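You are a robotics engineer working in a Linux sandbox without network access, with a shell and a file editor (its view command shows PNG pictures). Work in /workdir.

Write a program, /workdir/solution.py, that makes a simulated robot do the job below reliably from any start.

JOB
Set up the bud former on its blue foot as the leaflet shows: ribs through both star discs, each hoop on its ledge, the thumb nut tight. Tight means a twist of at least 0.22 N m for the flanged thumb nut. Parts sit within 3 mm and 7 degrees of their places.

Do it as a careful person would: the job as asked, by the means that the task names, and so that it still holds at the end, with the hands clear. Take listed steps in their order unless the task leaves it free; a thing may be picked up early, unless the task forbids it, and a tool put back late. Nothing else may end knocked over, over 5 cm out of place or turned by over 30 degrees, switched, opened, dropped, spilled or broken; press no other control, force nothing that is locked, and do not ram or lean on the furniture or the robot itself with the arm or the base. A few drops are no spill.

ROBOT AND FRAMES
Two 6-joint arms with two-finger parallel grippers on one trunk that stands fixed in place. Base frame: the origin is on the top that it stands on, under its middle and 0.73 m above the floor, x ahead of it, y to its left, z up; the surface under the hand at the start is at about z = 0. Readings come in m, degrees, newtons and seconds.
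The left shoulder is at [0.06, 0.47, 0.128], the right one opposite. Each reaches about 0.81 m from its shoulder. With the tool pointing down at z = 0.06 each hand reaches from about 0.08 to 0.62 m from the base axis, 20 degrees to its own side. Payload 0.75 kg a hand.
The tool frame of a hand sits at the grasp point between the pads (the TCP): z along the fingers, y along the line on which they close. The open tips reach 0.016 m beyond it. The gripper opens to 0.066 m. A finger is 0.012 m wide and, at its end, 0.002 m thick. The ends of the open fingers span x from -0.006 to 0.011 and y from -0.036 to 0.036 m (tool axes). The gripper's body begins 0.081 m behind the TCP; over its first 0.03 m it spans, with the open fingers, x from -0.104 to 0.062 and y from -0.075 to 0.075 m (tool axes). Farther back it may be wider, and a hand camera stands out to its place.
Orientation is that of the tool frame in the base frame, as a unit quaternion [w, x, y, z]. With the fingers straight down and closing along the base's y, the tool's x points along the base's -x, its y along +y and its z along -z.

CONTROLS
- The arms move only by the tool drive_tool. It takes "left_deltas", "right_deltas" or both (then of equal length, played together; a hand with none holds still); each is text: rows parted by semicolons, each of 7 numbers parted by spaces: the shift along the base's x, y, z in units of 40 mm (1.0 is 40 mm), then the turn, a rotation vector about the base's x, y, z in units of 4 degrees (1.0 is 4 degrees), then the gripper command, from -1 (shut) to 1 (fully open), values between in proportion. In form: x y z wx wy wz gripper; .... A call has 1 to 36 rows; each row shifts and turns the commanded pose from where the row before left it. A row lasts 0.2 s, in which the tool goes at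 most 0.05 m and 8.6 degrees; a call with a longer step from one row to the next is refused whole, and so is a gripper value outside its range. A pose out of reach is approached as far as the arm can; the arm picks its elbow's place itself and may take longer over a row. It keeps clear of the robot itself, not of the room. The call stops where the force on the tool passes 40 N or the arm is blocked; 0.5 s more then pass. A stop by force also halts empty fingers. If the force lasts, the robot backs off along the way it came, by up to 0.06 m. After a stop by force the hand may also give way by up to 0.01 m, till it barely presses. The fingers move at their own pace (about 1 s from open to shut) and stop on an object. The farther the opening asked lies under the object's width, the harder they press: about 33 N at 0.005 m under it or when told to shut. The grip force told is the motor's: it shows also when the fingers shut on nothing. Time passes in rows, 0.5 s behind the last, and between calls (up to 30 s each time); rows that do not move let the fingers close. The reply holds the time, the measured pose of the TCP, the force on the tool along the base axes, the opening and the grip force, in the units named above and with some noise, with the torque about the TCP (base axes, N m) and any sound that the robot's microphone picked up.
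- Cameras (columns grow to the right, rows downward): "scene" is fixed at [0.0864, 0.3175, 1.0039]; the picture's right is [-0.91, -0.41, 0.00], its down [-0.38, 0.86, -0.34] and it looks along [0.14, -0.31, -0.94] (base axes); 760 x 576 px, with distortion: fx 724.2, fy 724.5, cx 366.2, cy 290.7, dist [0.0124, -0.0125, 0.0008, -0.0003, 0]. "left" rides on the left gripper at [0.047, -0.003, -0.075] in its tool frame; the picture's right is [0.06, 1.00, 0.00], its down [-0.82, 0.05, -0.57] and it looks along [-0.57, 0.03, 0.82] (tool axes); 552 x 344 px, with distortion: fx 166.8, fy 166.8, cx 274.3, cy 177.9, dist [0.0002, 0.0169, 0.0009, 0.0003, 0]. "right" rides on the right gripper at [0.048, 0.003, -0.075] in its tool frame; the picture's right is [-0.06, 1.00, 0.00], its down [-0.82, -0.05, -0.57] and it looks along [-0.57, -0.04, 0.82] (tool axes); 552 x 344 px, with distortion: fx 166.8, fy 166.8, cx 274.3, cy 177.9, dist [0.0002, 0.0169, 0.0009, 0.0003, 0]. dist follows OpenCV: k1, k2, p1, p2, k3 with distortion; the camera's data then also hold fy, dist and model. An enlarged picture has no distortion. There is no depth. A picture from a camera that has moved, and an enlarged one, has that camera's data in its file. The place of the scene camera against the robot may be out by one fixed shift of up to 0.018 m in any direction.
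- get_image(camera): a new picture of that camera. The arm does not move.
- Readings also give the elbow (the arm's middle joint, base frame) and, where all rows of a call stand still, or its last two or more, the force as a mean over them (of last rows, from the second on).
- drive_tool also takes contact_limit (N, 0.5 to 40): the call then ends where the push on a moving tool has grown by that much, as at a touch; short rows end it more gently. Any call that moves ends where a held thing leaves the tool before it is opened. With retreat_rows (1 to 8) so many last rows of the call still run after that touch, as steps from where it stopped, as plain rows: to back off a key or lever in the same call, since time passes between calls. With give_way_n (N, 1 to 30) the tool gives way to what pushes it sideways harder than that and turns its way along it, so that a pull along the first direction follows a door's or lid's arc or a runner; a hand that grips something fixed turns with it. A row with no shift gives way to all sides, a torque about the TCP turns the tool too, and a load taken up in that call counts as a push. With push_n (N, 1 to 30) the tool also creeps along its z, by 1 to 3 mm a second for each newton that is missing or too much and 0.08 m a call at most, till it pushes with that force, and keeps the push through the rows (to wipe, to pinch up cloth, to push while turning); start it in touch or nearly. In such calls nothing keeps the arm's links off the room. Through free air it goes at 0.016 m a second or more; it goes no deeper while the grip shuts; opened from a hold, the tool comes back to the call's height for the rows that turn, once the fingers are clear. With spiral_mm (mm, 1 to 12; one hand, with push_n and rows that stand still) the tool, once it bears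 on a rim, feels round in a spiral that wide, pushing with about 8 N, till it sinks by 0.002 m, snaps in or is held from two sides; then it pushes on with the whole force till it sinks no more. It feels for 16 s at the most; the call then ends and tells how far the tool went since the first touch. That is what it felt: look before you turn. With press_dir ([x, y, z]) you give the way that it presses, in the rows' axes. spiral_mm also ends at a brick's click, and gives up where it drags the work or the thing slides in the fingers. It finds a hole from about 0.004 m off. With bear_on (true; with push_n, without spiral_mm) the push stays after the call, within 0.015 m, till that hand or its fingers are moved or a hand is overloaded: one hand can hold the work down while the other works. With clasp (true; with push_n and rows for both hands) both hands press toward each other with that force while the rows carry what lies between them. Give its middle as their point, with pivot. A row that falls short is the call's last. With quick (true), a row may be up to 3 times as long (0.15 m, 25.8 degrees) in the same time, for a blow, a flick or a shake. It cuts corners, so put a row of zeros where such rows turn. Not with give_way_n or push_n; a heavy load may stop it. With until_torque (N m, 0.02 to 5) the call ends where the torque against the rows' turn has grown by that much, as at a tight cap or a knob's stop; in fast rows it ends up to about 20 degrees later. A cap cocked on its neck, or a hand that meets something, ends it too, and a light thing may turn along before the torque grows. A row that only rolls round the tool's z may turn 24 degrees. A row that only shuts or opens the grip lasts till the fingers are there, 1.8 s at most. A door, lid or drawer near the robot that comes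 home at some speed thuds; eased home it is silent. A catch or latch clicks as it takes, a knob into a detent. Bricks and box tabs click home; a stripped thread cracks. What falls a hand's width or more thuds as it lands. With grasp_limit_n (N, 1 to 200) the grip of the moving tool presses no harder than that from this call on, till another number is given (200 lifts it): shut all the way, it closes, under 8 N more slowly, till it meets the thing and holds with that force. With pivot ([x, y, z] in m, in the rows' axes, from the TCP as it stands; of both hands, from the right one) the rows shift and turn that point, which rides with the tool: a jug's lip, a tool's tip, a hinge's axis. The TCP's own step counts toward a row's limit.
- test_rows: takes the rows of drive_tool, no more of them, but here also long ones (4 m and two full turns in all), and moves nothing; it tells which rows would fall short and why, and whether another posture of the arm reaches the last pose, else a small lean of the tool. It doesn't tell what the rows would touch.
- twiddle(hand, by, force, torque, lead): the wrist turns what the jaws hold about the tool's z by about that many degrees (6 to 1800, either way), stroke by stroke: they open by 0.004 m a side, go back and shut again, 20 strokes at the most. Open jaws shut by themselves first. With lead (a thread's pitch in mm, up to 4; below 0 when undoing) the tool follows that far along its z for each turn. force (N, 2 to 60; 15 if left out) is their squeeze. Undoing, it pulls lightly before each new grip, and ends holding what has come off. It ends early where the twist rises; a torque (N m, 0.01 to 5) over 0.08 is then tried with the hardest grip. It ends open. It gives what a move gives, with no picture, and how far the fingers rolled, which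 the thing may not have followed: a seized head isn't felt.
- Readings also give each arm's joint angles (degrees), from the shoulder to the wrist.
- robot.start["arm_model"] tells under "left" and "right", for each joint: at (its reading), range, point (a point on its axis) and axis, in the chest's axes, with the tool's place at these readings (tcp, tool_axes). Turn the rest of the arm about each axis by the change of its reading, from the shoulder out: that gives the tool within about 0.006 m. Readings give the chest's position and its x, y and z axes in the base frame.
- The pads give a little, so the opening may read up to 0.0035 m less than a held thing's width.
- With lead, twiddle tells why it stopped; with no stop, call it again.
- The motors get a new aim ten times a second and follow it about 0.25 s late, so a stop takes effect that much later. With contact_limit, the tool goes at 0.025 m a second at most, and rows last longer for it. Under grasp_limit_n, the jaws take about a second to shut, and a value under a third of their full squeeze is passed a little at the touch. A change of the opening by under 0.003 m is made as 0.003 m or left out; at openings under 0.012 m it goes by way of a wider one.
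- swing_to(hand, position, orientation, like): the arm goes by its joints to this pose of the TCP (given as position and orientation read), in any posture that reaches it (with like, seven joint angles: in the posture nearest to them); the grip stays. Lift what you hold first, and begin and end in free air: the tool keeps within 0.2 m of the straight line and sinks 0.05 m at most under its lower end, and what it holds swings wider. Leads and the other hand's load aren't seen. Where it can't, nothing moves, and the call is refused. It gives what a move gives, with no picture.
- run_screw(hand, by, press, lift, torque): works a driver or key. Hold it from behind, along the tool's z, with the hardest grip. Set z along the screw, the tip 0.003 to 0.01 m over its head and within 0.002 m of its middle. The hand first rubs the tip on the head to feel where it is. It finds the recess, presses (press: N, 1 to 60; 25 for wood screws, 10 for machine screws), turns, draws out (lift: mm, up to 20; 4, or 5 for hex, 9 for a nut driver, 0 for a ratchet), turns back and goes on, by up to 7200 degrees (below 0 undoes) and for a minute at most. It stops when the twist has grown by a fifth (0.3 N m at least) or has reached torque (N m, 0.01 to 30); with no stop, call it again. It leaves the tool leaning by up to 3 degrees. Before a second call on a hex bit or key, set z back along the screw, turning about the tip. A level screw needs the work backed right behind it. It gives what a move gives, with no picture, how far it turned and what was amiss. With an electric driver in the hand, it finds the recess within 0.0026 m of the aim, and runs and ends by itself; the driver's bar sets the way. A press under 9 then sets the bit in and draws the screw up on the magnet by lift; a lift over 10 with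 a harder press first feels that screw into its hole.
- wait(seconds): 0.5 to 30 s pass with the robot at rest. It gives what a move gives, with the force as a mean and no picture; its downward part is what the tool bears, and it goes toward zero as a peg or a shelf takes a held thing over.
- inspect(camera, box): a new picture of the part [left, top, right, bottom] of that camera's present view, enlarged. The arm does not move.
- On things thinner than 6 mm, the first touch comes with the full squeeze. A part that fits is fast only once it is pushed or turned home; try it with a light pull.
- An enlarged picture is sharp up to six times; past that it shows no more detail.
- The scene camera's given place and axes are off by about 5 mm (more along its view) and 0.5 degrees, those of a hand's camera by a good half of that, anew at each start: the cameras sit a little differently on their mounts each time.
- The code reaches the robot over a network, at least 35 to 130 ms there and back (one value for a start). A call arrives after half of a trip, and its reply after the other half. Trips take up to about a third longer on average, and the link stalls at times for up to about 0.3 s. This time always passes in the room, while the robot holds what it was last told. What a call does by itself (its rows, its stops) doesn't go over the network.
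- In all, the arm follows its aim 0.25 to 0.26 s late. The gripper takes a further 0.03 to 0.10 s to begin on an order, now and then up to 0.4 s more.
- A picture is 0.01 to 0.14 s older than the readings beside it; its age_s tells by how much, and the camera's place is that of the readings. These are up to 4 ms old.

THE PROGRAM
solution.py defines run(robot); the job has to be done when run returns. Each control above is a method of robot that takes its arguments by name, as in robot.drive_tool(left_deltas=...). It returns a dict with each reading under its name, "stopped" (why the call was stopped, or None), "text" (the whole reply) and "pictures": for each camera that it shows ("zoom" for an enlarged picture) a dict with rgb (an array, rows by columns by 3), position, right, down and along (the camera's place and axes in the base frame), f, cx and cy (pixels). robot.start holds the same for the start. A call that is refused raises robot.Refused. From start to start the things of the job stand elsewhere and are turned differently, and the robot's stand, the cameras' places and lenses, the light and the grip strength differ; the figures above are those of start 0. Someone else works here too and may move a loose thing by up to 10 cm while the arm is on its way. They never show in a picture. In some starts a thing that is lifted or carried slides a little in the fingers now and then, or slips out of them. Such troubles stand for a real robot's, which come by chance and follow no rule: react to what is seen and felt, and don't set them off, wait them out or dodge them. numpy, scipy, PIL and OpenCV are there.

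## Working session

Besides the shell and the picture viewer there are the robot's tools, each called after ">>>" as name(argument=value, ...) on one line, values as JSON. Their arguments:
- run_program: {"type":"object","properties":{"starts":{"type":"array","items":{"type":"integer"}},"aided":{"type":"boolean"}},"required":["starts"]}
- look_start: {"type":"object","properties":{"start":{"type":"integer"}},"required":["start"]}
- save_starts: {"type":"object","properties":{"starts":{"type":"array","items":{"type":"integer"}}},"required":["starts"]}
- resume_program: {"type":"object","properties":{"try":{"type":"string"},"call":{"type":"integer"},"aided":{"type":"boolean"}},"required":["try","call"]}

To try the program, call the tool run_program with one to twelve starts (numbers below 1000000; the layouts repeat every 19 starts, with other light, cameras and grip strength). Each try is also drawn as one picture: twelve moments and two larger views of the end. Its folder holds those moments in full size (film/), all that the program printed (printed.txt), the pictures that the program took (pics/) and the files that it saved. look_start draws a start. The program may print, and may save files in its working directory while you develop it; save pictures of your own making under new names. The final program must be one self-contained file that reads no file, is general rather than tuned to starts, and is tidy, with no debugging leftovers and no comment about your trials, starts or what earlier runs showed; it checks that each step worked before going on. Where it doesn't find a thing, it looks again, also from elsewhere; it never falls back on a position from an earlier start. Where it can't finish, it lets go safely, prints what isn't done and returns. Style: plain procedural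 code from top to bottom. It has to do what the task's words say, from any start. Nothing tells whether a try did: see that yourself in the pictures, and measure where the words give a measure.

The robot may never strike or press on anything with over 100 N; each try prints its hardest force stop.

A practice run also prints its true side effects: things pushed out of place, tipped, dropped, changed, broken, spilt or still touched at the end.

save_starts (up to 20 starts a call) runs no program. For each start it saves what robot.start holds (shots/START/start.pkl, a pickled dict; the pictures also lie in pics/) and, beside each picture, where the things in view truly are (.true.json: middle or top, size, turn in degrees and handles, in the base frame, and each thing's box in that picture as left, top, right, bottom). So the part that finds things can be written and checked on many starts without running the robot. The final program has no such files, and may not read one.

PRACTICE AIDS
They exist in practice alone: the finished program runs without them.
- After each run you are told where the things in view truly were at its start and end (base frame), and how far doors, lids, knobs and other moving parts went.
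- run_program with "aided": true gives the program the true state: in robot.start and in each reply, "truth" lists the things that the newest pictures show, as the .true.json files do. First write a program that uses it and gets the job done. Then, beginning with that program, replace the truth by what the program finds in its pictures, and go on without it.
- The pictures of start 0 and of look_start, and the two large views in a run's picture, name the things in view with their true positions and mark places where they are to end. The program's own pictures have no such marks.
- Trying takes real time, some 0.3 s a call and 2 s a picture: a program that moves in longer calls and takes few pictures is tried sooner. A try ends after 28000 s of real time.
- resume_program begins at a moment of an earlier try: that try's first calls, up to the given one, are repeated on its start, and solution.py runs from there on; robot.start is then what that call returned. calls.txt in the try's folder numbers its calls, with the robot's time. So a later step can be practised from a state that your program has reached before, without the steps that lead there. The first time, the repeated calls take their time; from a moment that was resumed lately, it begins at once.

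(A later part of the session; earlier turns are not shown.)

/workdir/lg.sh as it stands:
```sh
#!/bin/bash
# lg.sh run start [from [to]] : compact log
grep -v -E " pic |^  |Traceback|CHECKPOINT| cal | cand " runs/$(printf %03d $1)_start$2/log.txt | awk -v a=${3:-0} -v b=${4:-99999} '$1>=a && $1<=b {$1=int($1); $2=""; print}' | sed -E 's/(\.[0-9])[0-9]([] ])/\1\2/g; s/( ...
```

```bash
cd /workdir && cat src/h_plan.py src/i_act.py
```

```text
# ---------------------------------------------------------------- choosing a hand and a grasp

HANDOVER_COST = 12


def jaws_for(width):
    return min(width + (10 if width < 10 else 14), FULL_OPENING)


def seats(name):
    """The poses that a part may take next in the former, in the foot's frame, each with a cost."""
    kind = things[name]["kind"]
    height = pose((0, 0, SEAT_HEIGHTS[kind]))
    if kind in HOOPS:
        return [(0, height @ spin(a + 22.5)) for a in range(0, 360, 45)]
    if kind != "rib":
        return [(0, height @ S) for S in KINDS[kind]["turns"] if S[2, 2] > 0]
    # The far sockets are filled first, since the hands cannot reach them over other ribs.
    used = [azimuth(t["seat"][:3, 0]) for t in things.values() if t["kind"] == "rib" and t["seat"] is not None]
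    free = [height @ spin(a) for a in range(0, 360, 45) if all(abs(wrap(a - b)) > 20 for b in used)]
    farthest = max(on_foot(S)[0, 0] for S in free)
    delay = 20 if farthest > 0.5 else 5
    return [(delay * (on_foot(S)[0, 0] < farthest - 0.2), S) for S in free if used or on_foot(S)[0, 0] == farthest]


def rib_pose(seat, out, side, up=20, lean=0, yaw=0):
    """A rib off its seat: outward, sideways and upward, leaning out and turned about its inner edge."""
    return on_foot(seat) @ pose((20 + out, side, up + 20), (0, lean, 0)) @ spin(yaw) @ pose((-20, 0, -20))


def hoop_pose(kind, T, angle):
    """A hoop held at one side may droop. Moved on this arc about its far side at T, that side comes to rest there."""
    return T @ pose(2 * KINDS[kind]["radius"] * (heading(angle) - X)[[2, 0, 1]] + 1.5 * Y)


def undrooped(kind, T):
    """A hoop that lies aslant is taken as if it were level and had drooped about the place where it is held."""
    if kind not in HOOPS:
        return T
    wire = pose(KINDS[kind]["radius"] * Y)
    return T @ wire @ pose(turn=-azimuth(T[2, 2:0:-1]) * X) @ inv(wire)


def way_in(kind, seat, drop, yaw=0):
    """Poses of a part on its way to its seat, or to where it is let go to slide down the rest of the way."""
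    if kind == "rib":
        return [rib_pose(seat, 34, 0, 20, 4), rib_pose(seat, 22, -yaw / 5, 20, 4, yaw), rib_pose(seat, 0, 0), on_foot(seat)]
    if kind in HOOPS:
        angles = np.linspace(60, np.degrees(np.arcsin(max(drop, 4) / (2 * KINDS[kind]["radius"]))), 7)
        return [pose(15 * Z) @ hoop_pose(kind, on_foot(seat), 60)] + [hoop_pose(kind, on_foot(seat), a) for a in angles]
    return [pose((0, 0, z)) @ on_foot(seat) for z in np.linspace(ROD_TOP + 14 - seat[2, 3], drop, 5)]


def way_out(kind, T):
    """Poses of a part that is lifted from where it rests."""
    if kind in HOOPS:
        return [hoop_pose(kind, T, a) for a in (10, 20, 30, 40)] + [pose(z * Z) @ hoop_pose(kind, T, 40) for z in (20, 45)]
    return [pose(32 * Z) @ T]


def reach_lane(hand, P, width):
    """Poses of the tool with the jaws' opening, in to a grasp or back from it."""
    return [(backed(arms[hand], P, far), jaws_for(width)) for far in (0, 50, 25, 12)]


def lane_strain(hand, lane):
    arm, total, first = arms[hand], 0, None
    for T, _ in lane:
        q = joints_to(arm, T)
        first = q if first is None else first
        total = max(total, strain(arm, q) if np.abs(q - first).max() < 60 else np.inf)
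        if total == np.inf:
            break
    return total


def crowding(groups, cloud, needed=1):
    """What the lack of room costs for these groups of solids; endless where one of them touches the cloud."""
    least = 40
    for group in groups:
        least = min(least, clearance(group, cloud))
        if least < needed:
            return np.inf
    return 4 * np.exp(-least / 3)


def best_lane(hand, options, cloud):
    """The cheapest of the (cost, lane, result) options, with the arm's strain and the lack of room counted in.

    A part never sits in the fingers quite as planned, so a hand that already holds one makes do with less.
    """
    arm, best = arms[hand], (np.inf, None)
    for cost, lane, result in sorted(((c + lane_strain(hand, lane), lane, result) for c, lane, result in options), key=cheapness):
        if cost >= best[0]:
            break
        groups = (solids(arm, joints_to(arm, T), gape) for T, gape in lane)
        best = min(best, (cost + crowding(groups, cloud, -1.5 if arm["load"] else 1), result), key=cheapness)
    return best


def best_pick(hand, name, G, width, cloud):
    """The cost of picking up the part with a grasp, and the best of its own turns: in sight, and a hoop by its top."""
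    kind, T, options = things[name]["kind"], things[name]["T"], []
    eyes = np.array([(T @ S @ G @ pose(-18 * Z) @ arms[hand]["mount"])[:3, 3] for S in KINDS[kind]["turns"]])
    for S, blind in zip(KINDS[kind]["turns"], hidden(eyes, apply(T, body_of(name)["middle"]), bodies([name]))):
        P = undrooped(kind, T @ S)
        cost = 20 * (norm(T[2, :2]) - (T @ S)[2, 1]) if name in HOOPS else 4 * blind
        options.append((cost, reach_lane(hand, P @ G, width) + [(W @ G, width) for W in way_out(kind, P)[::-2]], S))
    return best_lane(hand, options, cloud)


def best_place(hand, name, G, width, cloud):
    """The cost of setting the part with a grasp, its seat, how far above that to let it go, and how to turn a rib."""
    kind, options = things[name]["kind"], []
    manners = {"rib": [(0, 10), (0, -10)], "nut": [(0, 0)]}.get(kind, [(drop, 0) for drop in (0, 8, 16, 24, 32, 44)])
    for cost, seat in seats(name):
        for drop, yaw in manners:
            way = [(eased(arms[hand], T @ G, 0 if k else 4), width) for k, T in enumerate(way_in(kind, seat, drop, yaw))]
            if lane_strain(hand, way[:1]) == np.inf:
                break
            options.append((cost + (drop / 16) ** 2, reach_lane(hand, way[-1][0], width) + way, (seat, drop, yaw)))
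    return best_lane(hand, options, cloud)


def placings(hand, name):
    """The part's grasps, each with its cost for setting the part with this hand; high where it cannot."""
    cloud = obstacles(hand, [name], False)
    return [(cost + min(best_place(hand, name, G, width, cloud)[0], 30 + chance.uniform(0, 5)), width, G)
            for cost, width, G in KINDS[things[name]["kind"]]["grasps"]]


def meeting_place(giver, name, first, second):
    """The cost and pose of the part in the air, where the giver and the other hand can both have their (grasp, width)."""
    hands = {giver: first, other(giver): second}
    across = unit(hands["right"][0][:3, 2] - hands["left"][0][:3, 2] + 1e-3)
    align = pose(turn=unit(np.cross(across, Y) + 1e-6) * np.degrees(np.arccos(across @ Y))) @ pose(-body_of(name)["middle"])
    options = []
    for _ in range(400):
        T = pose(chance.uniform((170, -200, 200), (400, 250, 330)), chance.normal(0, 20, 3)) @ pose(turn=chance.uniform(0, 360) * Y) @ align
        options.append((sum(lane_strain(hand, reach_lane(hand, T @ G, width)[:2]) for hand, (G, width) in hands.items()), T))
    cloud = obstacles(giver, [name], False)
    for cost, T in sorted(options, key=cheapness):
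        both = [solids(arms[hand], joints_to(arms[hand], T @ G), width) for hand, (G, width) in hands.items()]
        if cost < np.inf and clearance([*both[0], *both[1], (body_of(name), T)], cloud) > 30:
            return cost, T
    return np.inf, None


def opened_hand(P, width):
    """The hand's solids at a grasp and on the way to it."""
    return [hand_solids(P @ pose(-far * Z), jaws_for(width)) for far in (0, 25, 50, 12)]


def plan_handover(giver, name, G, width, takes):
    """The cost of passing a part held by a grasp to the other hand, where they meet, and which of the takes it uses."""
    aloft, options, best = pose((0, 0, 1000)), [], (np.inf, None)
    cloud = np.vstack([apply(T, body["skin"]) for group in opened_hand(aloft @ G, width)[:2] for body, T in group])
    for cost, take_width, take in sorted(takes, key=cheapness):
        for S in KINDS[things[name]["kind"]]["turns"] if len(options) < 12 else ():
            tight = 3 * crowding(opened_hand(aloft @ S @ take, take_width), cloud)
            options += [(cost + tight, S, take, take_width)] if tight < 4 else []
    for cost, S, take, take_width in sorted(options, key=cheapness):
        if cost + 1 < best[0]:
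            meeting, T = meeting_place(giver, name, (G, width), (S @ take, take_width))
            best = min(best, (cost + meeting, (T, S, take, take_width)), key=cheapness)
    return best


def plan_pick(name, whim):
    """Which hand takes the part and how, if any can. After a mishap, whim brings other choices into play."""
    grasps = sorted(((c + chance.uniform(0, whim), w, G) for c, w, G in KINDS[things[name]["kind"]]["grasps"]), key=cheapness)
    clouds, picks, best = {hand: obstacles(hand, [name], False) for hand in arms}, [], (np.inf, None)
    for (cost, width, G), hand in product(grasps, arms):
        picking, turn = best_pick(hand, name, G, width, clouds[hand]) if cost < best[0] else (np.inf, None)
        if cost + picking < best[0]:
            picks.append((cost + picking, (hand, name, turn, G, width)))
            best = min(best, (cost + picking + best_place(hand, name, G, width, clouds[hand])[0], picks[-1][1]), key=cheapness)
    takes = {hand: placings(other(hand), name) for hand in arms} if best[0] > HANDOVER_COST + 3 else {}
    for cost, (hand, _, turn, G, width) in sorted(picks, key=cheapness) if takes else ():
        if cost + HANDOVER_COST + min(takes[hand], key=cheapness)[0] + 1 < best[0]:
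            cost += HANDOVER_COST + plan_handover(hand, name, G, width, takes[hand])[0]
            best = min(best, (cost, (hand, name, turn, G, width)), key=cheapness)
    log("PLAN", name, best[0], best[1] and (best[1][0], best[1][4], round(180 - tilt_of(best[1][3])), best[1][3][:3, 3]))
    return best[1]


def plan_drag(hand, name):
    """The cost of drawing a part toward more room with the shut fingertips on its middle, and the tool's way."""
    body, T, cloud, options = body_of(name), things[name]["T"], obstacles(hand, [name], False), []
    spot, skin = apply(T, body["middle"]), apply(T, body["skin"])
    spot[2] = skin[norm(skin[:, :2] - spot[:2]) < 12, 2].max(initial=max(skin[:, 2].min(), 0) + 2)
    starts = [pose(spot) @ spin(a) @ grasp((0, 0, 0), chance.uniform(0, 55), 16, b) for a, b in chance.uniform(0, 360, (900, 2))]
    starts = [A for A in starts if best_lane(hand, [(0, reach_lane(hand, A, -6), True)], cloud)[1]][:40]
    for way, far in product(map(heading, range(0, 360, 15)), (30, 60, 90)):
        if clearance([(body, pose(d * way + 4 * Z) @ T) for d in range(15, far + 1, 15)], cloud) > -1:
            cost = max(130 - norm(cloud - spot - far * way).min(), 0) / 8 + chance.uniform(0, 1)
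            for A in starts:
                B = pose((far + KINDS[things[name]["kind"]].get("radius", 0)) * way) @ A
                options.append((cost, [(T, 0) for T in np.linspace(A, B, 5)] + reach_lane(hand, B, -6), (hand, A, B)))
    return best_lane(hand, options, cloud)


# ---------------------------------------------------------------- taking and holding parts

PADS = pose((2.5, 0, 10))
TAB = np.array([33.0, 0, 0])


def look_at(camera, name, poses, margin):
    return picture(camera, np.vstack([apply(T, KINDS[things[name]["kind"]]["hull"]["corners"]) for T in poses]), margin)


def sight(view, name, poses, doubt, spread):
    """Look for a part within doubt millimetres of one of the poses. Returns its pose and how well the view shows it."""
    reach = doubt * view["f"][0] / max(apply(inv(view["T"]), apply(poses[0], body_of(name)["middle"]))[2], 40)
    T, share, _ = match(view, [(body_of(name), SAME)], poses, min(reach, 90), spread, bodies([name]))
    keep("sight", view, name=name, T=T, share=share)
    return T, share


def assembly():
    """The foot and the parts on it, in the foot's frame."""
    return [(body_of("foot"), SAME)] + [(body_of(n), t["seat"]) for n, t in things.items() if t["seat"] is not None]


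def foot_in(view):
    """Where a view shows the foot with the parts on it, if it does."""
    F = levelled(things["foot"]["T"])
    loose = bodies(["foot"] + [n for n, t in things.items() if t["seat"] is not None])
    T, share, _ = match(view, assembly(), [F], 40, (3, 3, 2, 0.4, 0.4, 0.7), loose)
    log("foot", share, gap(things["foot"]["T"], T))
    keep("foot", view, name="foot", T=T, share=share)
    return T if share > 0.4 else None


def sight_foot(hand, points, needed=True):
    """Take the foot's place as this hand's camera sees it from here, so that the arm's own errors cancel."""
    view = picture(hand, apply(things["foot"]["T"], points), 10)
    F = foot_in(view)
    if F is not None:
        things["foot"]["T"] = F
    elif needed:
        raise Trouble("the foot is not where it was")
    return view


def side_views(name, T):
    """The observing hand's view of a part at the former, if it has one, set right by where it shows the foot."""
    if state["observer"] is None:
        return []
    view = look_at(state["observer"], name, [T], 15)
    F = foot_in(view)
    return [] if F is None else [dict(view, T=on_foot(inv(F)) @ view["T"])]


def sight_in_all(views, name, poses, doubt, spread):
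    """Look for a part in the last of the views and fit it to them all, unless they bear out the first pose better."""
    seeds = poses[0], sight(views[-1], name, poses, doubt, spread)[0]
    return max((fit(views, [(body_of(name), SAME)], T, spread, bodies([name]), (5, 3, 2))[:2] for T in seeds), key=lambda f: f[1])


def holding(hand):
    return max(arms[hand]["width"] - 5, 0.4) < opening_now(hand) < arms[hand]["width"] + 3


def check_hold(hand):
    """Measure how the part sits in the fingers. It may have slid, or swung about the pads."""
    arm, name, before, pads = arms[hand], arms[hand]["load"], part_pose(hand), tool_pose(hand) @ PADS
    if not holding(hand):
        raise Trouble(f"the {name} has slipped in the fingers")
    if name in HOOPS:
        return
    axes = np.kron(np.eye(2), pads[:3, :3])
    axes[:3, 3:] = np.radians(np.cross(pads[:3, :3].T, before[:3, 3] - pads[:3, 3])).T
    spread = axes @ np.diag(np.square([1, 0.7, 1, 1.2, 2, 1.2])) @ axes.T
    best, best_share = before, 0
    for swing, doubt, enough in ((0, 2, 0.8), (6, 9 if state["observer"] else 2, 0.65), (39, 12, 0)):
        poses = [pads @ pose(turn=a * Y) @ inv(pads) @ before for a in sorted(range(-swing, swing + 1, 3), key=abs)]
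        if swing != 6:
            views = [look_at(hand, name, poses, doubt + 8)] + side_views(name, before)
        T, share = sight_in_all(views, name, poses, doubt, spread)
        log("hold", swing, share, gap(SAME, inv(pads) @ T @ inv(before) @ pads), opening_now(hand))
        if share > best_share + 0.06:
            best, best_share = T, share
        if best_share > enough:
            break
    if best_share < 0.4:
        raise Trouble(f"the camera does not make out the {name} in the fingers")
    arm["hold"] = inv(tool_pose(hand)) @ best


def sight_rack(hand, name):
    """A rib seen edge on tells little of its place, so go by the whole rack. It may lean any way in its socket."""
    T, group = things[name]["T"], [n for n in ["rack", *racked()] if not missing([n])]
    parts, view = [(body_of(n), inv(T) @ things[n]["T"]) for n in group], look_at(hand, name, [T], 25)
    T = match(view, parts, [T], 50, (5, 5, 2, 0.7, 0.7, 1), bodies(group))[0]
    leaning = [T @ pose(TAB, (a, b, 0)) @ pose(-TAB) for a, b in product((0, -4.5, 4.5), (0, -5, 5))]
    (_, upright), (P, share) = [sight(view, name, poses, 1.5, (1.5, 1.5, 2, 1, 1, 1.5)) for poses in ([T], leaning)]
    log("racked", upright, share, gap(T, P))
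    return P if share > upright + 0.12 else T


def take(hand, name, turn, G, width):
    """Close the fingers on a part, guided by the hand's camera. For a thin part on the table, their tips touch that."""
    arm, kind, T = arms[hand], things[name]["kind"], things[name]["T"] @ turn
    arm["width"] = width
    set_jaws(hand, jaws_for(width))
    travel(hand, joints_to(arm, backed(arm, undrooped(kind, T) @ G, 50)))
    T, doubt = (sight_rack(hand, name), 1.5) if name in racked() else (T, 10)
    for back, within in ((18, 3), (0, (0.9, 1, 1.8) if "disc" in name else (1.3, 1.8, 1.8))):
        view = look_at(hand, name, [T], doubt + 7)
        sideways = 2.5 if arms[other(hand)]["load"] else doubt
        fallen = things[name]["touched"] and not arms[other(hand)]["load"]
        poses = [pose(z * Z) @ T for z in ((0, -3, 3, -6, 6) if fallen and back else (0,))]
        T, share = sight(view, name, poses, doubt, (sideways, sideways, 2, 0.7 + fallen, 0.7 + fallen, 2))
        log("see", name, share, gap(things[name]["T"] @ turn, T))
        if share < 0.55:
            let_go(hand)
            lose(name)
            raise Trouble(f"the {name} is not where it was")
        things[name]["T"], doubt, goal = T, min(doubt, 3), undrooped(kind, T) @ G
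        above = min(apply(P, body["corners"])[:, 2].min() for body, P in hand_solids(goal, width))
        goal = pose(max(1.5 - above, 0) * Z) @ goal
        land(hand, backed(arm, goal, back), within, backed(arm, goal, back + 9), PADS[:3, 3])
    if above < 3:
        glide(hand, pose(-(max(above, 1.5) + 2) * Z) @ goal, 1, False)
    set_jaws(hand, 0)
    log("shut", opening_now(hand), state["readings"][hand + "_finger_force"], gap(tool_pose(hand), undrooped(kind, T) @ G), above)
    things[name]["touched"] = True
    if not holding(hand):
        let_go(hand)
        lose(name)
        raise Trouble(f"the fingers missed the {name}")
    hold = inv(tool_pose(hand)) @ undrooped(kind, squared([view], kind, T))
    hold[1, 3] = inv(G)[1, 3]
    arm.update(load=name, hold=hold)


def let_go(hand):
    """Ease off, open the fingers and draw them back."""
    arm = arms[hand]
    if arm["load"]:
        things[arm["load"]]["T"], arm["load"] = part_pose(hand), None
    follow(hand, [joints_now(hand)] * 2, False)
    set_jaws(hand, jaws_for(arm["width"]))
    glide(hand, backed(arm, tool_pose(hand), 45), 4, False)


def carry(hand, poses, pace):
    """Bring the held part straight through the poses."""
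    stops = [tool_pose(hand)] + [T @ inv(arms[hand]["hold"]) for T in poses]
    follow(hand, [joints_now(hand)] + [q for A, B in zip(stops, stops[1:]) for q in line(hand, A, B, pace)[1:]], False)


def lift_clear(hand):
    """Lift the held part out of whatever it stands in, the former included, and on till it has room."""
    name, T = arms[hand]["load"], part_pose(hand)
    x, y, z = apply(inv(things["foot"]["T"]), T[:3, 3])
    if name in RIBS and np.hypot(x, y) < 40 and z < 70:
        up = pose(max(PLATE_TOP + 20 - z, 0) * Z) @ T
        carry(hand, [up, up @ pose((42 - np.hypot(x, y), 0, 0))], 3)
    elif name not in RIBS + HOOPS and np.hypot(x, y) < 15 and z < ROD_TOP + 14:
        carry(hand, [pose((ROD_TOP + 14 - z) * Z) @ T], 4)
    elif z < ROD_TOP:
        carry(hand, [P for P in way_out(things[name]["kind"], T) if P[2, 3] < ROD_TOP + 50], 4)
    for _ in range(5):
        q = joints_now(hand)
        if room(hand, q, obstacles(hand)) < 0:
            follow(hand, spaced(arms[hand], [q, raised(arms[hand], q, 25 * Z)], 4), False)


def drag(name, hand, start, end):
    """Press the shut fingertips lightly on a part and draw it along."""
    log("DRAG", name, hand, start[:3, 3], end[:3, 3])
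    arms[hand]["width"], things[name]["touched"] = -6, True
    park(other(hand))
    set_jaws(hand, 0)
    travel(hand, joints_to(arms[hand], backed(arms[hand], start, 50)))
    for T in start, pose(-6 * Z) @ start, pose(-6 * Z) @ end, pose(4 * Z) @ end:
        glide(hand, T, 3, False)
    let_go(hand)
    lose(name)


def pick(names, whim):
    """Pick up the first of the parts that a hand can take. One that has fallen into a tight spot is drawn out first."""
    plan = next(filter(None, (plan_pick(name, whim) for name in names)), None)
    if plan is None:
        ways = [plan_drag(hand, names[0]) for hand in arms if things[names[0]]["last"] and names[0] not in racked()]
        if ways and min(ways, key=cheapness)[1]:
            drag(names[0], *min(ways, key=cheapness)[1])
        raise Trouble(f"no hand can take the {names[0]}")
    hand = plan[0]
    park(other(hand))
    take(*plan)
    lift_clear(hand)
    check_hold(hand)
    return hand


def hand_over(giver, meeting, turn, G, width):
    """Pass the held part to the other hand in the air."""
    arm, name, taker = arms[giver], arms[giver]["load"], other(giver)
    log("HANDOVER", name, giver, meeting[:3, 3])
    park(taker)
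    travel(giver, joints_to(arm, meeting @ inv(arm["hold"])))
    check_hold(giver)
    things[name]["T"] = part_pose(giver)
    take(taker, name, turn, G, width)
    let_go(giver)
    check_hold(taker)
    park(giver)
    return taker


def put_down(hand):
    """Lower the held part, as it hangs, to a place on the table with room for it to tip over, and let it go."""
    arm, name, T = arms[hand], arms[hand]["load"], part_pose(hand)
    kind, cloud, options = things[name]["kind"], obstacles(hand), []
    hull, G = KINDS[kind]["hull"], inv(arm["hold"])
    low = min(apply(P, body["corners"])[:, 2].min() for body, P in [(hull, T), *hand_solids(tool_pose(hand), FULL_OPENING)])
    for place, turn in product(table_grid(40), range(0, 360, 45)):
        P = pose(place + 2 * Z) @ spin(turn) @ pose(-np.r_[apply(T, hull["middle"])[:2], low]) @ T
        space = norm(cloud[::5] - place).min()
        if space > 60 and clearance([(hull, pose(30 * Z) @ P)], cloud + 30 * Z) > 25:
            lane = reach_lane(hand, P @ G, arm["width"]) + [(way_out(kind, P)[-1] @ G, arm["width"])]
            options.append((norm(place - T[:3, 3]) / 100 + max(150 - space, 0) / 8, lane, P))
    P = best_lane(hand, options, cloud)[1]
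    if P is None:
        raise Trouble(f"there is no free place for the {name}")
    travel(hand, joints_to(arm, way_out(kind, P)[-1] @ G))
    carry(hand, way_out(kind, P)[-2::-1] + [P], 3)
    let_go(hand)
    lose(name)
```

```bash
cd /workdir && cat src/c_parts.py src/e_move.py
```

```text
# ---------------------------------------------------------------- the parts of the kit

PLATE_TOP, SOCKET_TOP, SQUARE_TOP, ROD_TOP, RIB_TOP = 16.0, 27.9, 153.7, 172.0, 156.0
RACK_TOP, RACK_PITCH = 12.0, 36.0
RACK_MIDDLE = pose((-33, -3.5 * RACK_PITCH, RACK_TOP))


def foot_pieces():
    walls = [block(16.8, 49.5, 3.43, 6.3, PLATE_TOP, SOCKET_TOP), block(16.8, 49.5, -6.3, -3.43, PLATE_TOP, SOCKET_TOP),
             block(16.8, 19.68, -3.43, 3.43, PLATE_TOP, SOCKET_TOP), block(46.65, 49.5, -3.43, 3.43, PLATE_TOP, SOCKET_TOP)]
    tip = np.vstack([rod(3.94, SQUARE_TOP, ROD_TOP - 0.9, 24), rod(3.04, SQUARE_TOP, ROD_TOP, 24)])
    return [block(-4.82, 4.82, -4.82, 4.82, PLATE_TOP, SQUARE_TOP), tip, rod(75, 0, PLATE_TOP - 1.5, 72)] + around(walls, 8)


def disc_pieces(radius):
    """Eight teeth round a core with a square hole. The slots lie at whole multiples of 45 degrees."""
    mouth = np.degrees(np.arcsin(3.4 / radius))
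    a, b = (19.3, 3.4), apply(spin(45), (19.3, -3.4, 0))[:2]
    tooth = prism([a, *[radius * heading(t)[:2] for t in np.linspace(mouth, 45 - mouth, 6)], b], 0, 8)
    half = np.array([(5.3, 5.3), a, b, 19.3 * heading(45)[:2]])
    return around([prism([*half, *half * (1, -1)], 0, 8)], 4) + around([tooth], 8)


def rib_pieces():
    """x runs outward from the former's axis and z upward from the end of the tab."""
    outlines = [[(46, 0), (46, 14.85)], [(46, 14.85), (62.2, 26.8), (70.85, 42.2), (72, 55.2)],
                [(66.1, 55.2), (66.1, 62.5), (63.55, 76.3), (59, 89.3)],
                [(53.1, 89.3), (53.1, 95.6), (49.1, 108.6), (43.1, 119.75)], [(37.1, 119.75), (37.1, 125.6), (27.9, 140)]]
    return [np.array([(r, y, z) for r, z in [(20, o[0][1]), *o, (20, o[-1][1])] for y in (-3, 3)], float) for o in outlines]


def rack_pieces():
    """The board and sockets that the ribs come in, with the first rib's frame at the origin."""
    sockets = [block(16.5, 49.4, k * RACK_PITCH - 5.3, k * RACK_PITCH + 5.3, 0, 13.1) for k in range(8)]
    return [block(-2.8, 69, -20, 7 * RACK_PITCH + 20, -RACK_TOP, 0)] + sockets


def hoop_pieces(radius):
    wire = [(radius + r, 0, z) for r, z in circle(1.6, 8)]
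    return around([np.vstack([wire, apply(spin(10), wire)])], 36)


def grasp(point, lean, depth, flip=0, side=0):
    """The tool's pose on a part: it closes along the part's y on the point, which lies depth beyond the TCP."""
    return pose(point, (side, 0, 0)) @ pose(turn=(0, 180 - lean, 0)) @ spin(flip) @ pose((-2.5, 0, -depth))


def rests(pieces, tip, angles):
    """Poses of a part that lies on the table, tipped over by a turn and with its middle above the origin."""
    corners = apply(pose(turn=tip), np.vstack(pieces))
    low, high = corners.min(0), corners.max(0)
    return [spin(a) @ pose(-np.r_[(low + high)[:2] / 2, low[2]], tip) for a in angles]


def sleeve_kind(height):
    ends = [SAME, pose((0, 0, height), (0, 180, 0))]
    pieces = [rod(12, 0, height), rod(7.45, -0.1, height + 0.1)]
    return dict(pieces=pieces, turns=[end @ spin(a) for end in ends for a in range(0, 360, 15)],
                rests={height: [SAME], 12: rests(pieces, (0, 90, 0), range(0, 180, 12))},
                grasps=[(0.0, 24, grasp((0, 0, height - 11), lean, 8)) for lean in range(-100, 101, 10)])


def disc_kind(radius):
    """A disc is wider than the jaws, so they pinch two or three of its teeth by the outer corners."""
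    grasps = []
    for teeth, overlap in ((2, 3.2), (3, 4.5)):
        x, y, _ = radius * heading(22.5 * teeth - np.degrees(np.arcsin(3.4 / radius)))
        for lean, flip, low, turn in product(range(-10, 51, 10), (0, 180), (-5, -2, 1.5), (0, 45)) if y < 30 else ():
            G = grasp((0, 0, 0), lean, 16, flip)
            pad = apply(G, np.vstack([np.linspace((a, 0, 16), (b, 0, -29.4), 90) for a, b in ((-2.6, -19.5), (7.6, 16.4))]))
            lift = low - pad[:, 2].min()
            front = pad[np.abs(pad[:, 2] + lift - 4) < 4, 0].max()
            cost = abs(lean - 20) / 15 + (low + 5) / 2 + 1.5 * (teeth == 2)
            grasps.append((cost, 2 * y, spin(turn + 22.5 * teeth) @ pose((overlap - x - front, 0, lift)) @ G))
    return dict(pieces=disc_pieces(radius), turns=[spin(a) for a in range(0, 360, 90)], grasps=grasps,
                square=shape([block(-5.3, 5.3, -5.3, 5.3, 7.8, 8)], 0.5),
                rests={z + 8: [pose((0, 0, z), (0, 0, a)) for a in range(0, 45, 5)] for z in (24, 0)})


def rib_kind():
    """A rib is held by its faces, or by its edges where it lies flat."""
    points = (28, 126), (33, 113), (41, 100), (49, 84), (55, 68), (57, 44)
    grasps = [(abs(lean + 15) / 40 + abs(z - 70) / 80, 6, grasp((r, 0, z), lean, 8, flip))
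              for (r, z), lean, flip in product(points, range(-80, 51, 10), (0, 180))]
    grasps += [(5 + abs(lean) / 20, 51.5, pose((45.75, 0, 49), (side, 0, 0)) @ spin(90) @ grasp((0, 0, 0), lean, 14.7, flip))
               for side, lean, flip in product((90, -90), (-15, 0, 15), (0, 180))]
    return dict(pieces=rib_pieces(), turns=[SAME], grasps=grasps,
                rests={6: [T for side in (90, -90) for T in rests(rib_pieces(), (side, 0, 0), range(0, 360, 5))]})


def hoop_kind(radius):
    """A hoop is held by its wire, about which its weight may turn it."""
    grasps = [(abs(lean) / 30 + abs(side + 20) / 20 + depth - 7.5, 4, grasp((0, radius, 0), lean, depth, flip, side))
              for lean, flip, side, depth in product(range(-30, 31, 15), (0, 180), (0, -15, -24, -33), (7.5, 10, 15.5))]
    drooped = [apply(pose(radius * Y, a * X) @ pose(-radius * Y), rod(radius + 1.6, -1.6, 1.6)) for a in (0, 30, 60)]
    return dict(pieces=hoop_pieces(radius), turns=[spin(a) for a in range(0, 360, 10)], radius=radius,
                grasps=grasps, rests={z: [pose((0, 0, z))] for z in (30, 2)}, carried=shape([np.vstack(drooped)], 10))


def nut_kind():
    """The nut is held by its knob, or by its flange where it has tipped over."""
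    pieces = [rod(27, 0, 3.8), rod(15, 3.8, 20, 12), rod(4.5, -0.1, 20.1)]
    grasps = [(abs(lean) / 8, 29, spin(15) @ grasp((0, 0, 13), lean, 10)) for lean in range(-30, 31, 10)]
    grasps += [(5, 54, grasp((0, 0, 2), lean, 9)) for lean in range(105, 256, 15)]
    return dict(pieces=pieces, turns=[spin(a) for a in range(0, 360, 30)], grasps=grasps,
                rests={4: [spin(a) for a in (0, 10, 20)], 20: rests(pieces, (0, 180, 0), [0]),
                       22: rests(pieces, (0, 126.5, 0), range(0, 360, 15))})


def make_kinds():
    """For each kind of part: its shape, the turns that map it onto itself, its ways to rest and to be held."""
    kinds = {"short sleeve": sleeve_kind(36), "long sleeve": sleeve_kind(52),
             "wide disc": disc_kind(42), "narrow disc": disc_kind(33), "rib": rib_kind(),
             "large hoop": hoop_kind(69.5), "middle hoop": hoop_kind(56.5), "small hoop": hoop_kind(40.5),
             "nut": nut_kind(), "foot": dict(pieces=foot_pieces(), square=shape(foot_pieces()[:1])),
             "rack": dict(pieces=rack_pieces(), rests={18: [spin(a) @ RACK_MIDDLE for a in range(0, 180, 2)]})}
    for kind in kinds.values():
        kind["body"] = shape(kind["pieces"])
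        kind["hull"] = shape([np.vstack(kind["pieces"])], 10) if "grasps" in kind else kind["body"]
        kind.setdefault("carried", kind["hull"])
    return kinds


KINDS = make_kinds()
RIBS = [f"rib {k + 1}" for k in range(8)]
HOOPS = ["large hoop", "middle hoop", "small hoop"]
SEAT_HEIGHTS = {"short sleeve": PLATE_TOP, "wide disc": 52, "long sleeve": 60, "narrow disc": 112, "rib": PLATE_TOP,
                "large hoop": 73, "middle hoop": 107, "small hoop": 137.5, "nut": 163.5}
LEAFLET = shape([apply(pose(turn=(0, 30.5, 0)), block(0, 1, -212, 212, 0, 300))], 5)


# ---------------------------------------------------------------- moving the arms

class Trouble(Exception):
    """A step did not come out as it should."""


def other(hand):
    return "right" if hand == "left" else "left"


def read_pose(hand):
    w, x, y, z = state["readings"][hand + "_orientation"]
    return pose(np.array(state["readings"][hand + "_position"]) * 1000, Rotation.from_quat([x, y, z, w]).as_rotvec(degrees=True))


def joints_now(hand):
    return joints_for(arms[hand], read_pose(hand))


def tool_pose(hand):
    return tool_at(arms[hand], joints_now(hand))


def opening_now(hand):
    return state["readings"][hand + "_grip_width"] * 1000


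def play(hand, steps, **options):
    """Drive the hand by the steps, one row each."""
    arm = arms[hand]
    for first in range(0, len(steps), 36):
        rows = ["%.5f %.5f %.5f %.5f %.5f %.5f %.3f" % (*s[:3] / 40, *s[3:] / 4, arm["grip"]) for s in steps[first:first + 36]]
        reply = state["robot"].drive_tool(**{hand + "_deltas": "; ".join(rows)}, **options)
        state["readings"].update(reply)
        if reply["stopped"]:
            forget_aim(hand)
            raise Trouble(f"the {hand} hand was stopped: {reply['stopped']}")


def drive(hand, path, **options):
    """Command the motors through the joint angles of the path, in steps as fine as the rows can be."""
    arm, steps = arms[hand], []
    if min(q[2] for q in path) < min(6, joints_now(hand)[2] - 2):
        raise Trouble(f"the {hand} arm does not reach that far")
    for q in path:
        T = links(arm, q)[1]
        whole = gap(arm["aim"], T)
        for left in range(int(max(norm(whole[:3]) / 45, norm(whole[3:]) / 8)) + 1, 0, -1):
            steps.append(np.round(gap(arm["aim"], T) / left / ROW_GRAIN) * ROW_GRAIN)
            arm["aim"] = nudged(arm["aim"], steps[-1])
    play(hand, steps, **options)


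def lag(q, way):
    """How far each motor trails its command in a posture while it turns that way, by weight and by friction."""
    load = leverage(q)
    sag = SAG * (load + (0, 0.85 * load[2], 0, 0, 0, 0))
    return sag + way * FRICTION * (1 + 0.55 * np.abs(sag))


def forget_aim(hand):
    """Where the command is not known, take it that the arm rests just behind it."""
    q = joints_now(hand)
    arms[hand].update(aim=links(arms[hand], q + lag(q, 0))[1], doubt=AIM_DOUBT)


def correct_aim(hand, goal, moved):
    """After a move in free air, what the moving joints missed tells where the command really is."""
    arm, q = arms[hand], joints_now(hand)
    miss, T = (q - goal)[moved], links(arm, q)[1]
    H = np.transpose([10 * (joints_for(arm, pose(d[:3]) @ T @ pose(turn=d[3:])) - q) for d in np.eye(6) / 10])[moved]
    P = arm["doubt"] + 0.001 * AIM_DOUBT
    gain = P @ H.T @ np.linalg.inv(H @ P @ H.T + (0.04 + max(np.abs(miss).max() - 1, 0) ** 2) * np.eye(len(H)))
    fix = gain @ miss
    arm.update(aim=pose(fix[:3]) @ arm["aim"] @ pose(turn=fix[3:]), doubt=P - gain @ H @ P)


def follow(hand, path, free=True):
    """Follow the path and come to rest at its end. Each joint is led by as much as it trails its command."""
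    ways, before = np.clip(np.diff(path, axis=0) / 0.025, -1, 1), joints_now(hand)
    rows = [q + lag(q, way) for q, way in zip(path[1:], ways)]
    drive(hand, rows + [rows[-1]] * 2 + [path[-1] + lag(path[-1], 0)])
    moved = (np.abs(ways[-4:].mean(0)) == 1) & (np.abs(joints_now(hand) - before) > 0.5)
    if free and moved.any():
        correct_aim(hand, path[-1], moved)


def line(hand, A, B, pace):
    step = gap(A, B)
    count = int(max(norm(step[:3]) / pace, norm(step[3:]) / 3)) + 1
    return [joints_to(arms[hand], eased(arms[hand], nudged(A, step * k / count), 1.5)) for k in range(count + 1)]


def glide(hand, T, pace=6, free=True):
    """Move the tool straight to T by pace millimetres a row."""
    follow(hand, line(hand, tool_pose(hand), T, pace), free)


def land(hand, T, within, back, point=(0, 0, 0)):
    """Glide to T. The joints stick in short moves, so after a miss at the given point of the tool, go back and return."""
    for tries_left in range(5, -1, -1):
        glide(hand, T, 3)
        miss = apply(inv(T) @ tool_pose(hand), point) - point
        log("land", miss, gap(T, tool_pose(hand))[3:])
        if (np.abs(miss) < within).all() or not tries_left:
            return
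        glide(hand, back, 4, False)


def set_jaws(hand, opening):
    arms[hand]["grip"] = np.clip(2 * opening / FULL_OPENING - 1, -1, 1)
    play(hand, [np.zeros(6)])


def body_of(name):
    return KINDS[things[name]["kind"]]["body"]


def part_pose(hand):
    return tool_pose(hand) @ arms[hand]["hold"]


def on_foot(T):
    return things["foot"]["T"] @ T


def bodies(without=()):
    """Shape and pose of each part whose place is known, those in a hand included."""
    for hand, arm in arms.items():
        if arm["load"]:
            things[arm["load"]]["T"] = part_pose(hand)
    for thing in things.values():
        if thing["seat"] is not None:
            thing["T"] = on_foot(thing["seat"])
    return [(body_of(name), t["T"]) for name, t in things.items() if t["T"] is not None and name not in without]


def obstacles(hand, without=(), other_hand=True):
    """Points on all that the hand must not touch."""
    solid = [*bodies([*without, arms[hand]["load"]]), *fixtures.values()]
    if other_hand:
        solid += solids(arms[other(hand)], joints_now(other(hand)), opening_now(other(hand)))
    return np.vstack([apply(T, body["skin"]) for body, T in solid])


def room(hand, q, cloud):
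    """The clearance of the hand and its load in a posture."""
    arm = arms[hand]
    load = [(KINDS[things[arm["load"]]["kind"]]["carried"], tool_at(arm, q) @ arm["hold"])] if arm["load"] else []
    return clearance(load + solids(arm, q, opening_now(hand)), cloud)


def spaced(arm, stops, pace):
    """Joint angles through the stops, about pace millimetres apart at the hand."""
    path = [stops[0]]
    for a, b in zip(stops, stops[1:]):
        places = [tool_at(arm, q) for q in np.linspace(a, b, 5)]
        steps = np.array([gap(A, B) for A, B in zip(places, places[1:])])
        length = max(norm(steps[:, :3]).sum(), 4 * norm(steps[:, 3:]).sum(), 4 * np.abs(b - a).max())
        path += list(np.linspace(a, b, int(length / pace) + 2)[1:])
    return path


def raised(arm, q, shift):
    """A posture with the hand shifted as far as the arm reaches."""
    T = pose(shift) @ tool_at(arm, q)
    wrist = T[:3, 3] - arm["hand"] * T[:3, 2] - arm["shoulder"]
    high = joints_to(arm, pose(unit(wrist) * min(0, 590 - norm(wrist))) @ T)
    high[5] = q[5] + wrap(high[5] - q[5])
    return np.clip(high, LOWEST + 1, HIGHEST - 1)


def route(hand, goal):
    """Postures on a way to the goal that keeps clear of everything. Branches grow from both ends, upward at first."""
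    arm, start, cloud = arms[hand], joints_now(hand), obstacles(hand)
    ends = [(room(hand, q, cloud), tool_at(arm, q)) for q in (start, goal)]

    def clear(q, margin):
        away = [(space, gap(T, tool_at(arm, q))) for space, T in ends]
        needed = min(margin, *[space - 1.5 + 0.12 * max(norm(d[:3]) + norm(d[3:]) - 20, 0) for space, d in away])
        return (strain(arm, np.clip(q, LOWEST, HIGHEST)) < np.inf or np.abs(q - start).max() < 8) and room(hand, q, cloud) >= needed

    def joined(a, b, margin):
        return all(clear(q, margin) for q in chance.permutation(spaced(arm, [a, b], 12)))

    for margin in (20, 12, 7):
        trees = [[start]], [[goal]]
        for k in range(240):
            tree, branch = trees[k % 2], trees[k % 2][0]
            if k < 12:
                q = raised(arm, branch[0], (0, 0, (0, 30, 60, 100, 150, 200)[k // 2]))
            else:
                branch = tree[chance.integers(len(tree))]
                twisted = branch[-1] + chance.normal(0, (0, 0, 0, 8, 8, 15)) * (k // 2 % 3)
                q = raised(arm, twisted, chance.uniform((-70, -70, 0), (70, 70, 110)))
            if joined(branch[-1], q, margin):
                tree.append(branch + [q] * (k > 1))
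                for far in sorted(trees[1 - k % 2], key=lambda b: norm(b[-1] - q))[:7]:
                    if joined(q, far[-1], margin):
                        return (tree[-1] + far[::-1])[::-1 if k % 2 else 1]
    raise Trouble(f"no free way for the {hand} hand")


def travel(hand, goal):
    """Go to a posture by a free way, slowly at its two ends."""
    path = spaced(arms[hand], route(hand, goal), 7)
    picked, k = [], 0
    while k < len(path) - 1:
        picked.append(path[k])
        k += min(4, 1 + min(k, len(path) - k - 1) // 5)
    follow(hand, picked + [goal])
    if np.abs(joints_now(hand) - goal).max() > 1.5:
        forget_aim(hand)


def park(hand):
    """Bring the hand to rest high above its own side of the table."""
    arm = arms[hand]
    goal = joints_to(arm, pose(arm["shoulder"] + (290, 0, 120), (0, 165, 0)))
    if np.abs(goal - joints_now(hand)).max() > 5:
        travel(hand, goal)
```

```bash
cd /workdir && sed -n 225,240p runs/033_start169/calls.txt | cut -c1-260; ls runs/033_start169; ./lg.sh 033 169 500 560 | cut -c1-220; ls runs/033_start169/film; cat runs/033_start169/printed.txt | tail -20 | cut -c1-300
```

```text
225 510.4 s inspect
226 514.4 s drive_tool
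227 514.5 s inspect
228 517.0 s drive_tool
229 518.0 s drive_tool
230 521.1 s drive_tool
231 521.2 s inspect
232 529.6 s drive_tool
233 531.5 s drive_tool
234 538.1 s drive_tool
235 538.1 s inspect
236 538.3 s inspect
237 538.4 s inspect
238 538.7 s inspect
239 540.7 s drive_tool
240 542.7 s drive_tool
calls.txt
film
film.png
log.txt
moves.pkl
pics
printed.txt
solution.py
state_104.pkl
state_134.pkl
state_164.pkl
state_221.pkl
state_270.pkl
state_497.pkl
state_612.pkl
state_672.pkl
state_72.pkl
state_732.pkl
state_812.pkl
views.pkl
00_0s.png
01_49s.png
02_110s.png
03_183s.png
04_293s.png
05_463s.png
06_717s.png
07_937s.png
08_1155s.png
09_1353s.png
10_1685s.png
11_2035s.png
Mishap: forced drop
Mishap: the rib 7 is not where it was
Mishap: the rib is nowhere to be seen
Mishap: the rib 1 is not where it was
Mishap: the rib 7 is not where it was
Mishap: the rib 7 is not where it was
Mishap: the rib 4 is not where it was
Mishap: the rib 2 is not where it was
Mishap: the rib 1 is not where it was
    find_foot(hand)
    ~~~~~~~~~^^^^^^
  File "solution.py", line 1158, in find_foot
    log("refoot", share, gap(F, T))
    ~~~^^^^^^^^^^^^^^^^^^^^^^^^^^^^
  File "solution.py", line 2114, in log
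    raise RuntimeError("limit")
RuntimeError: limit
grep: runs/027_start169/log.txt: No such file or directory
```

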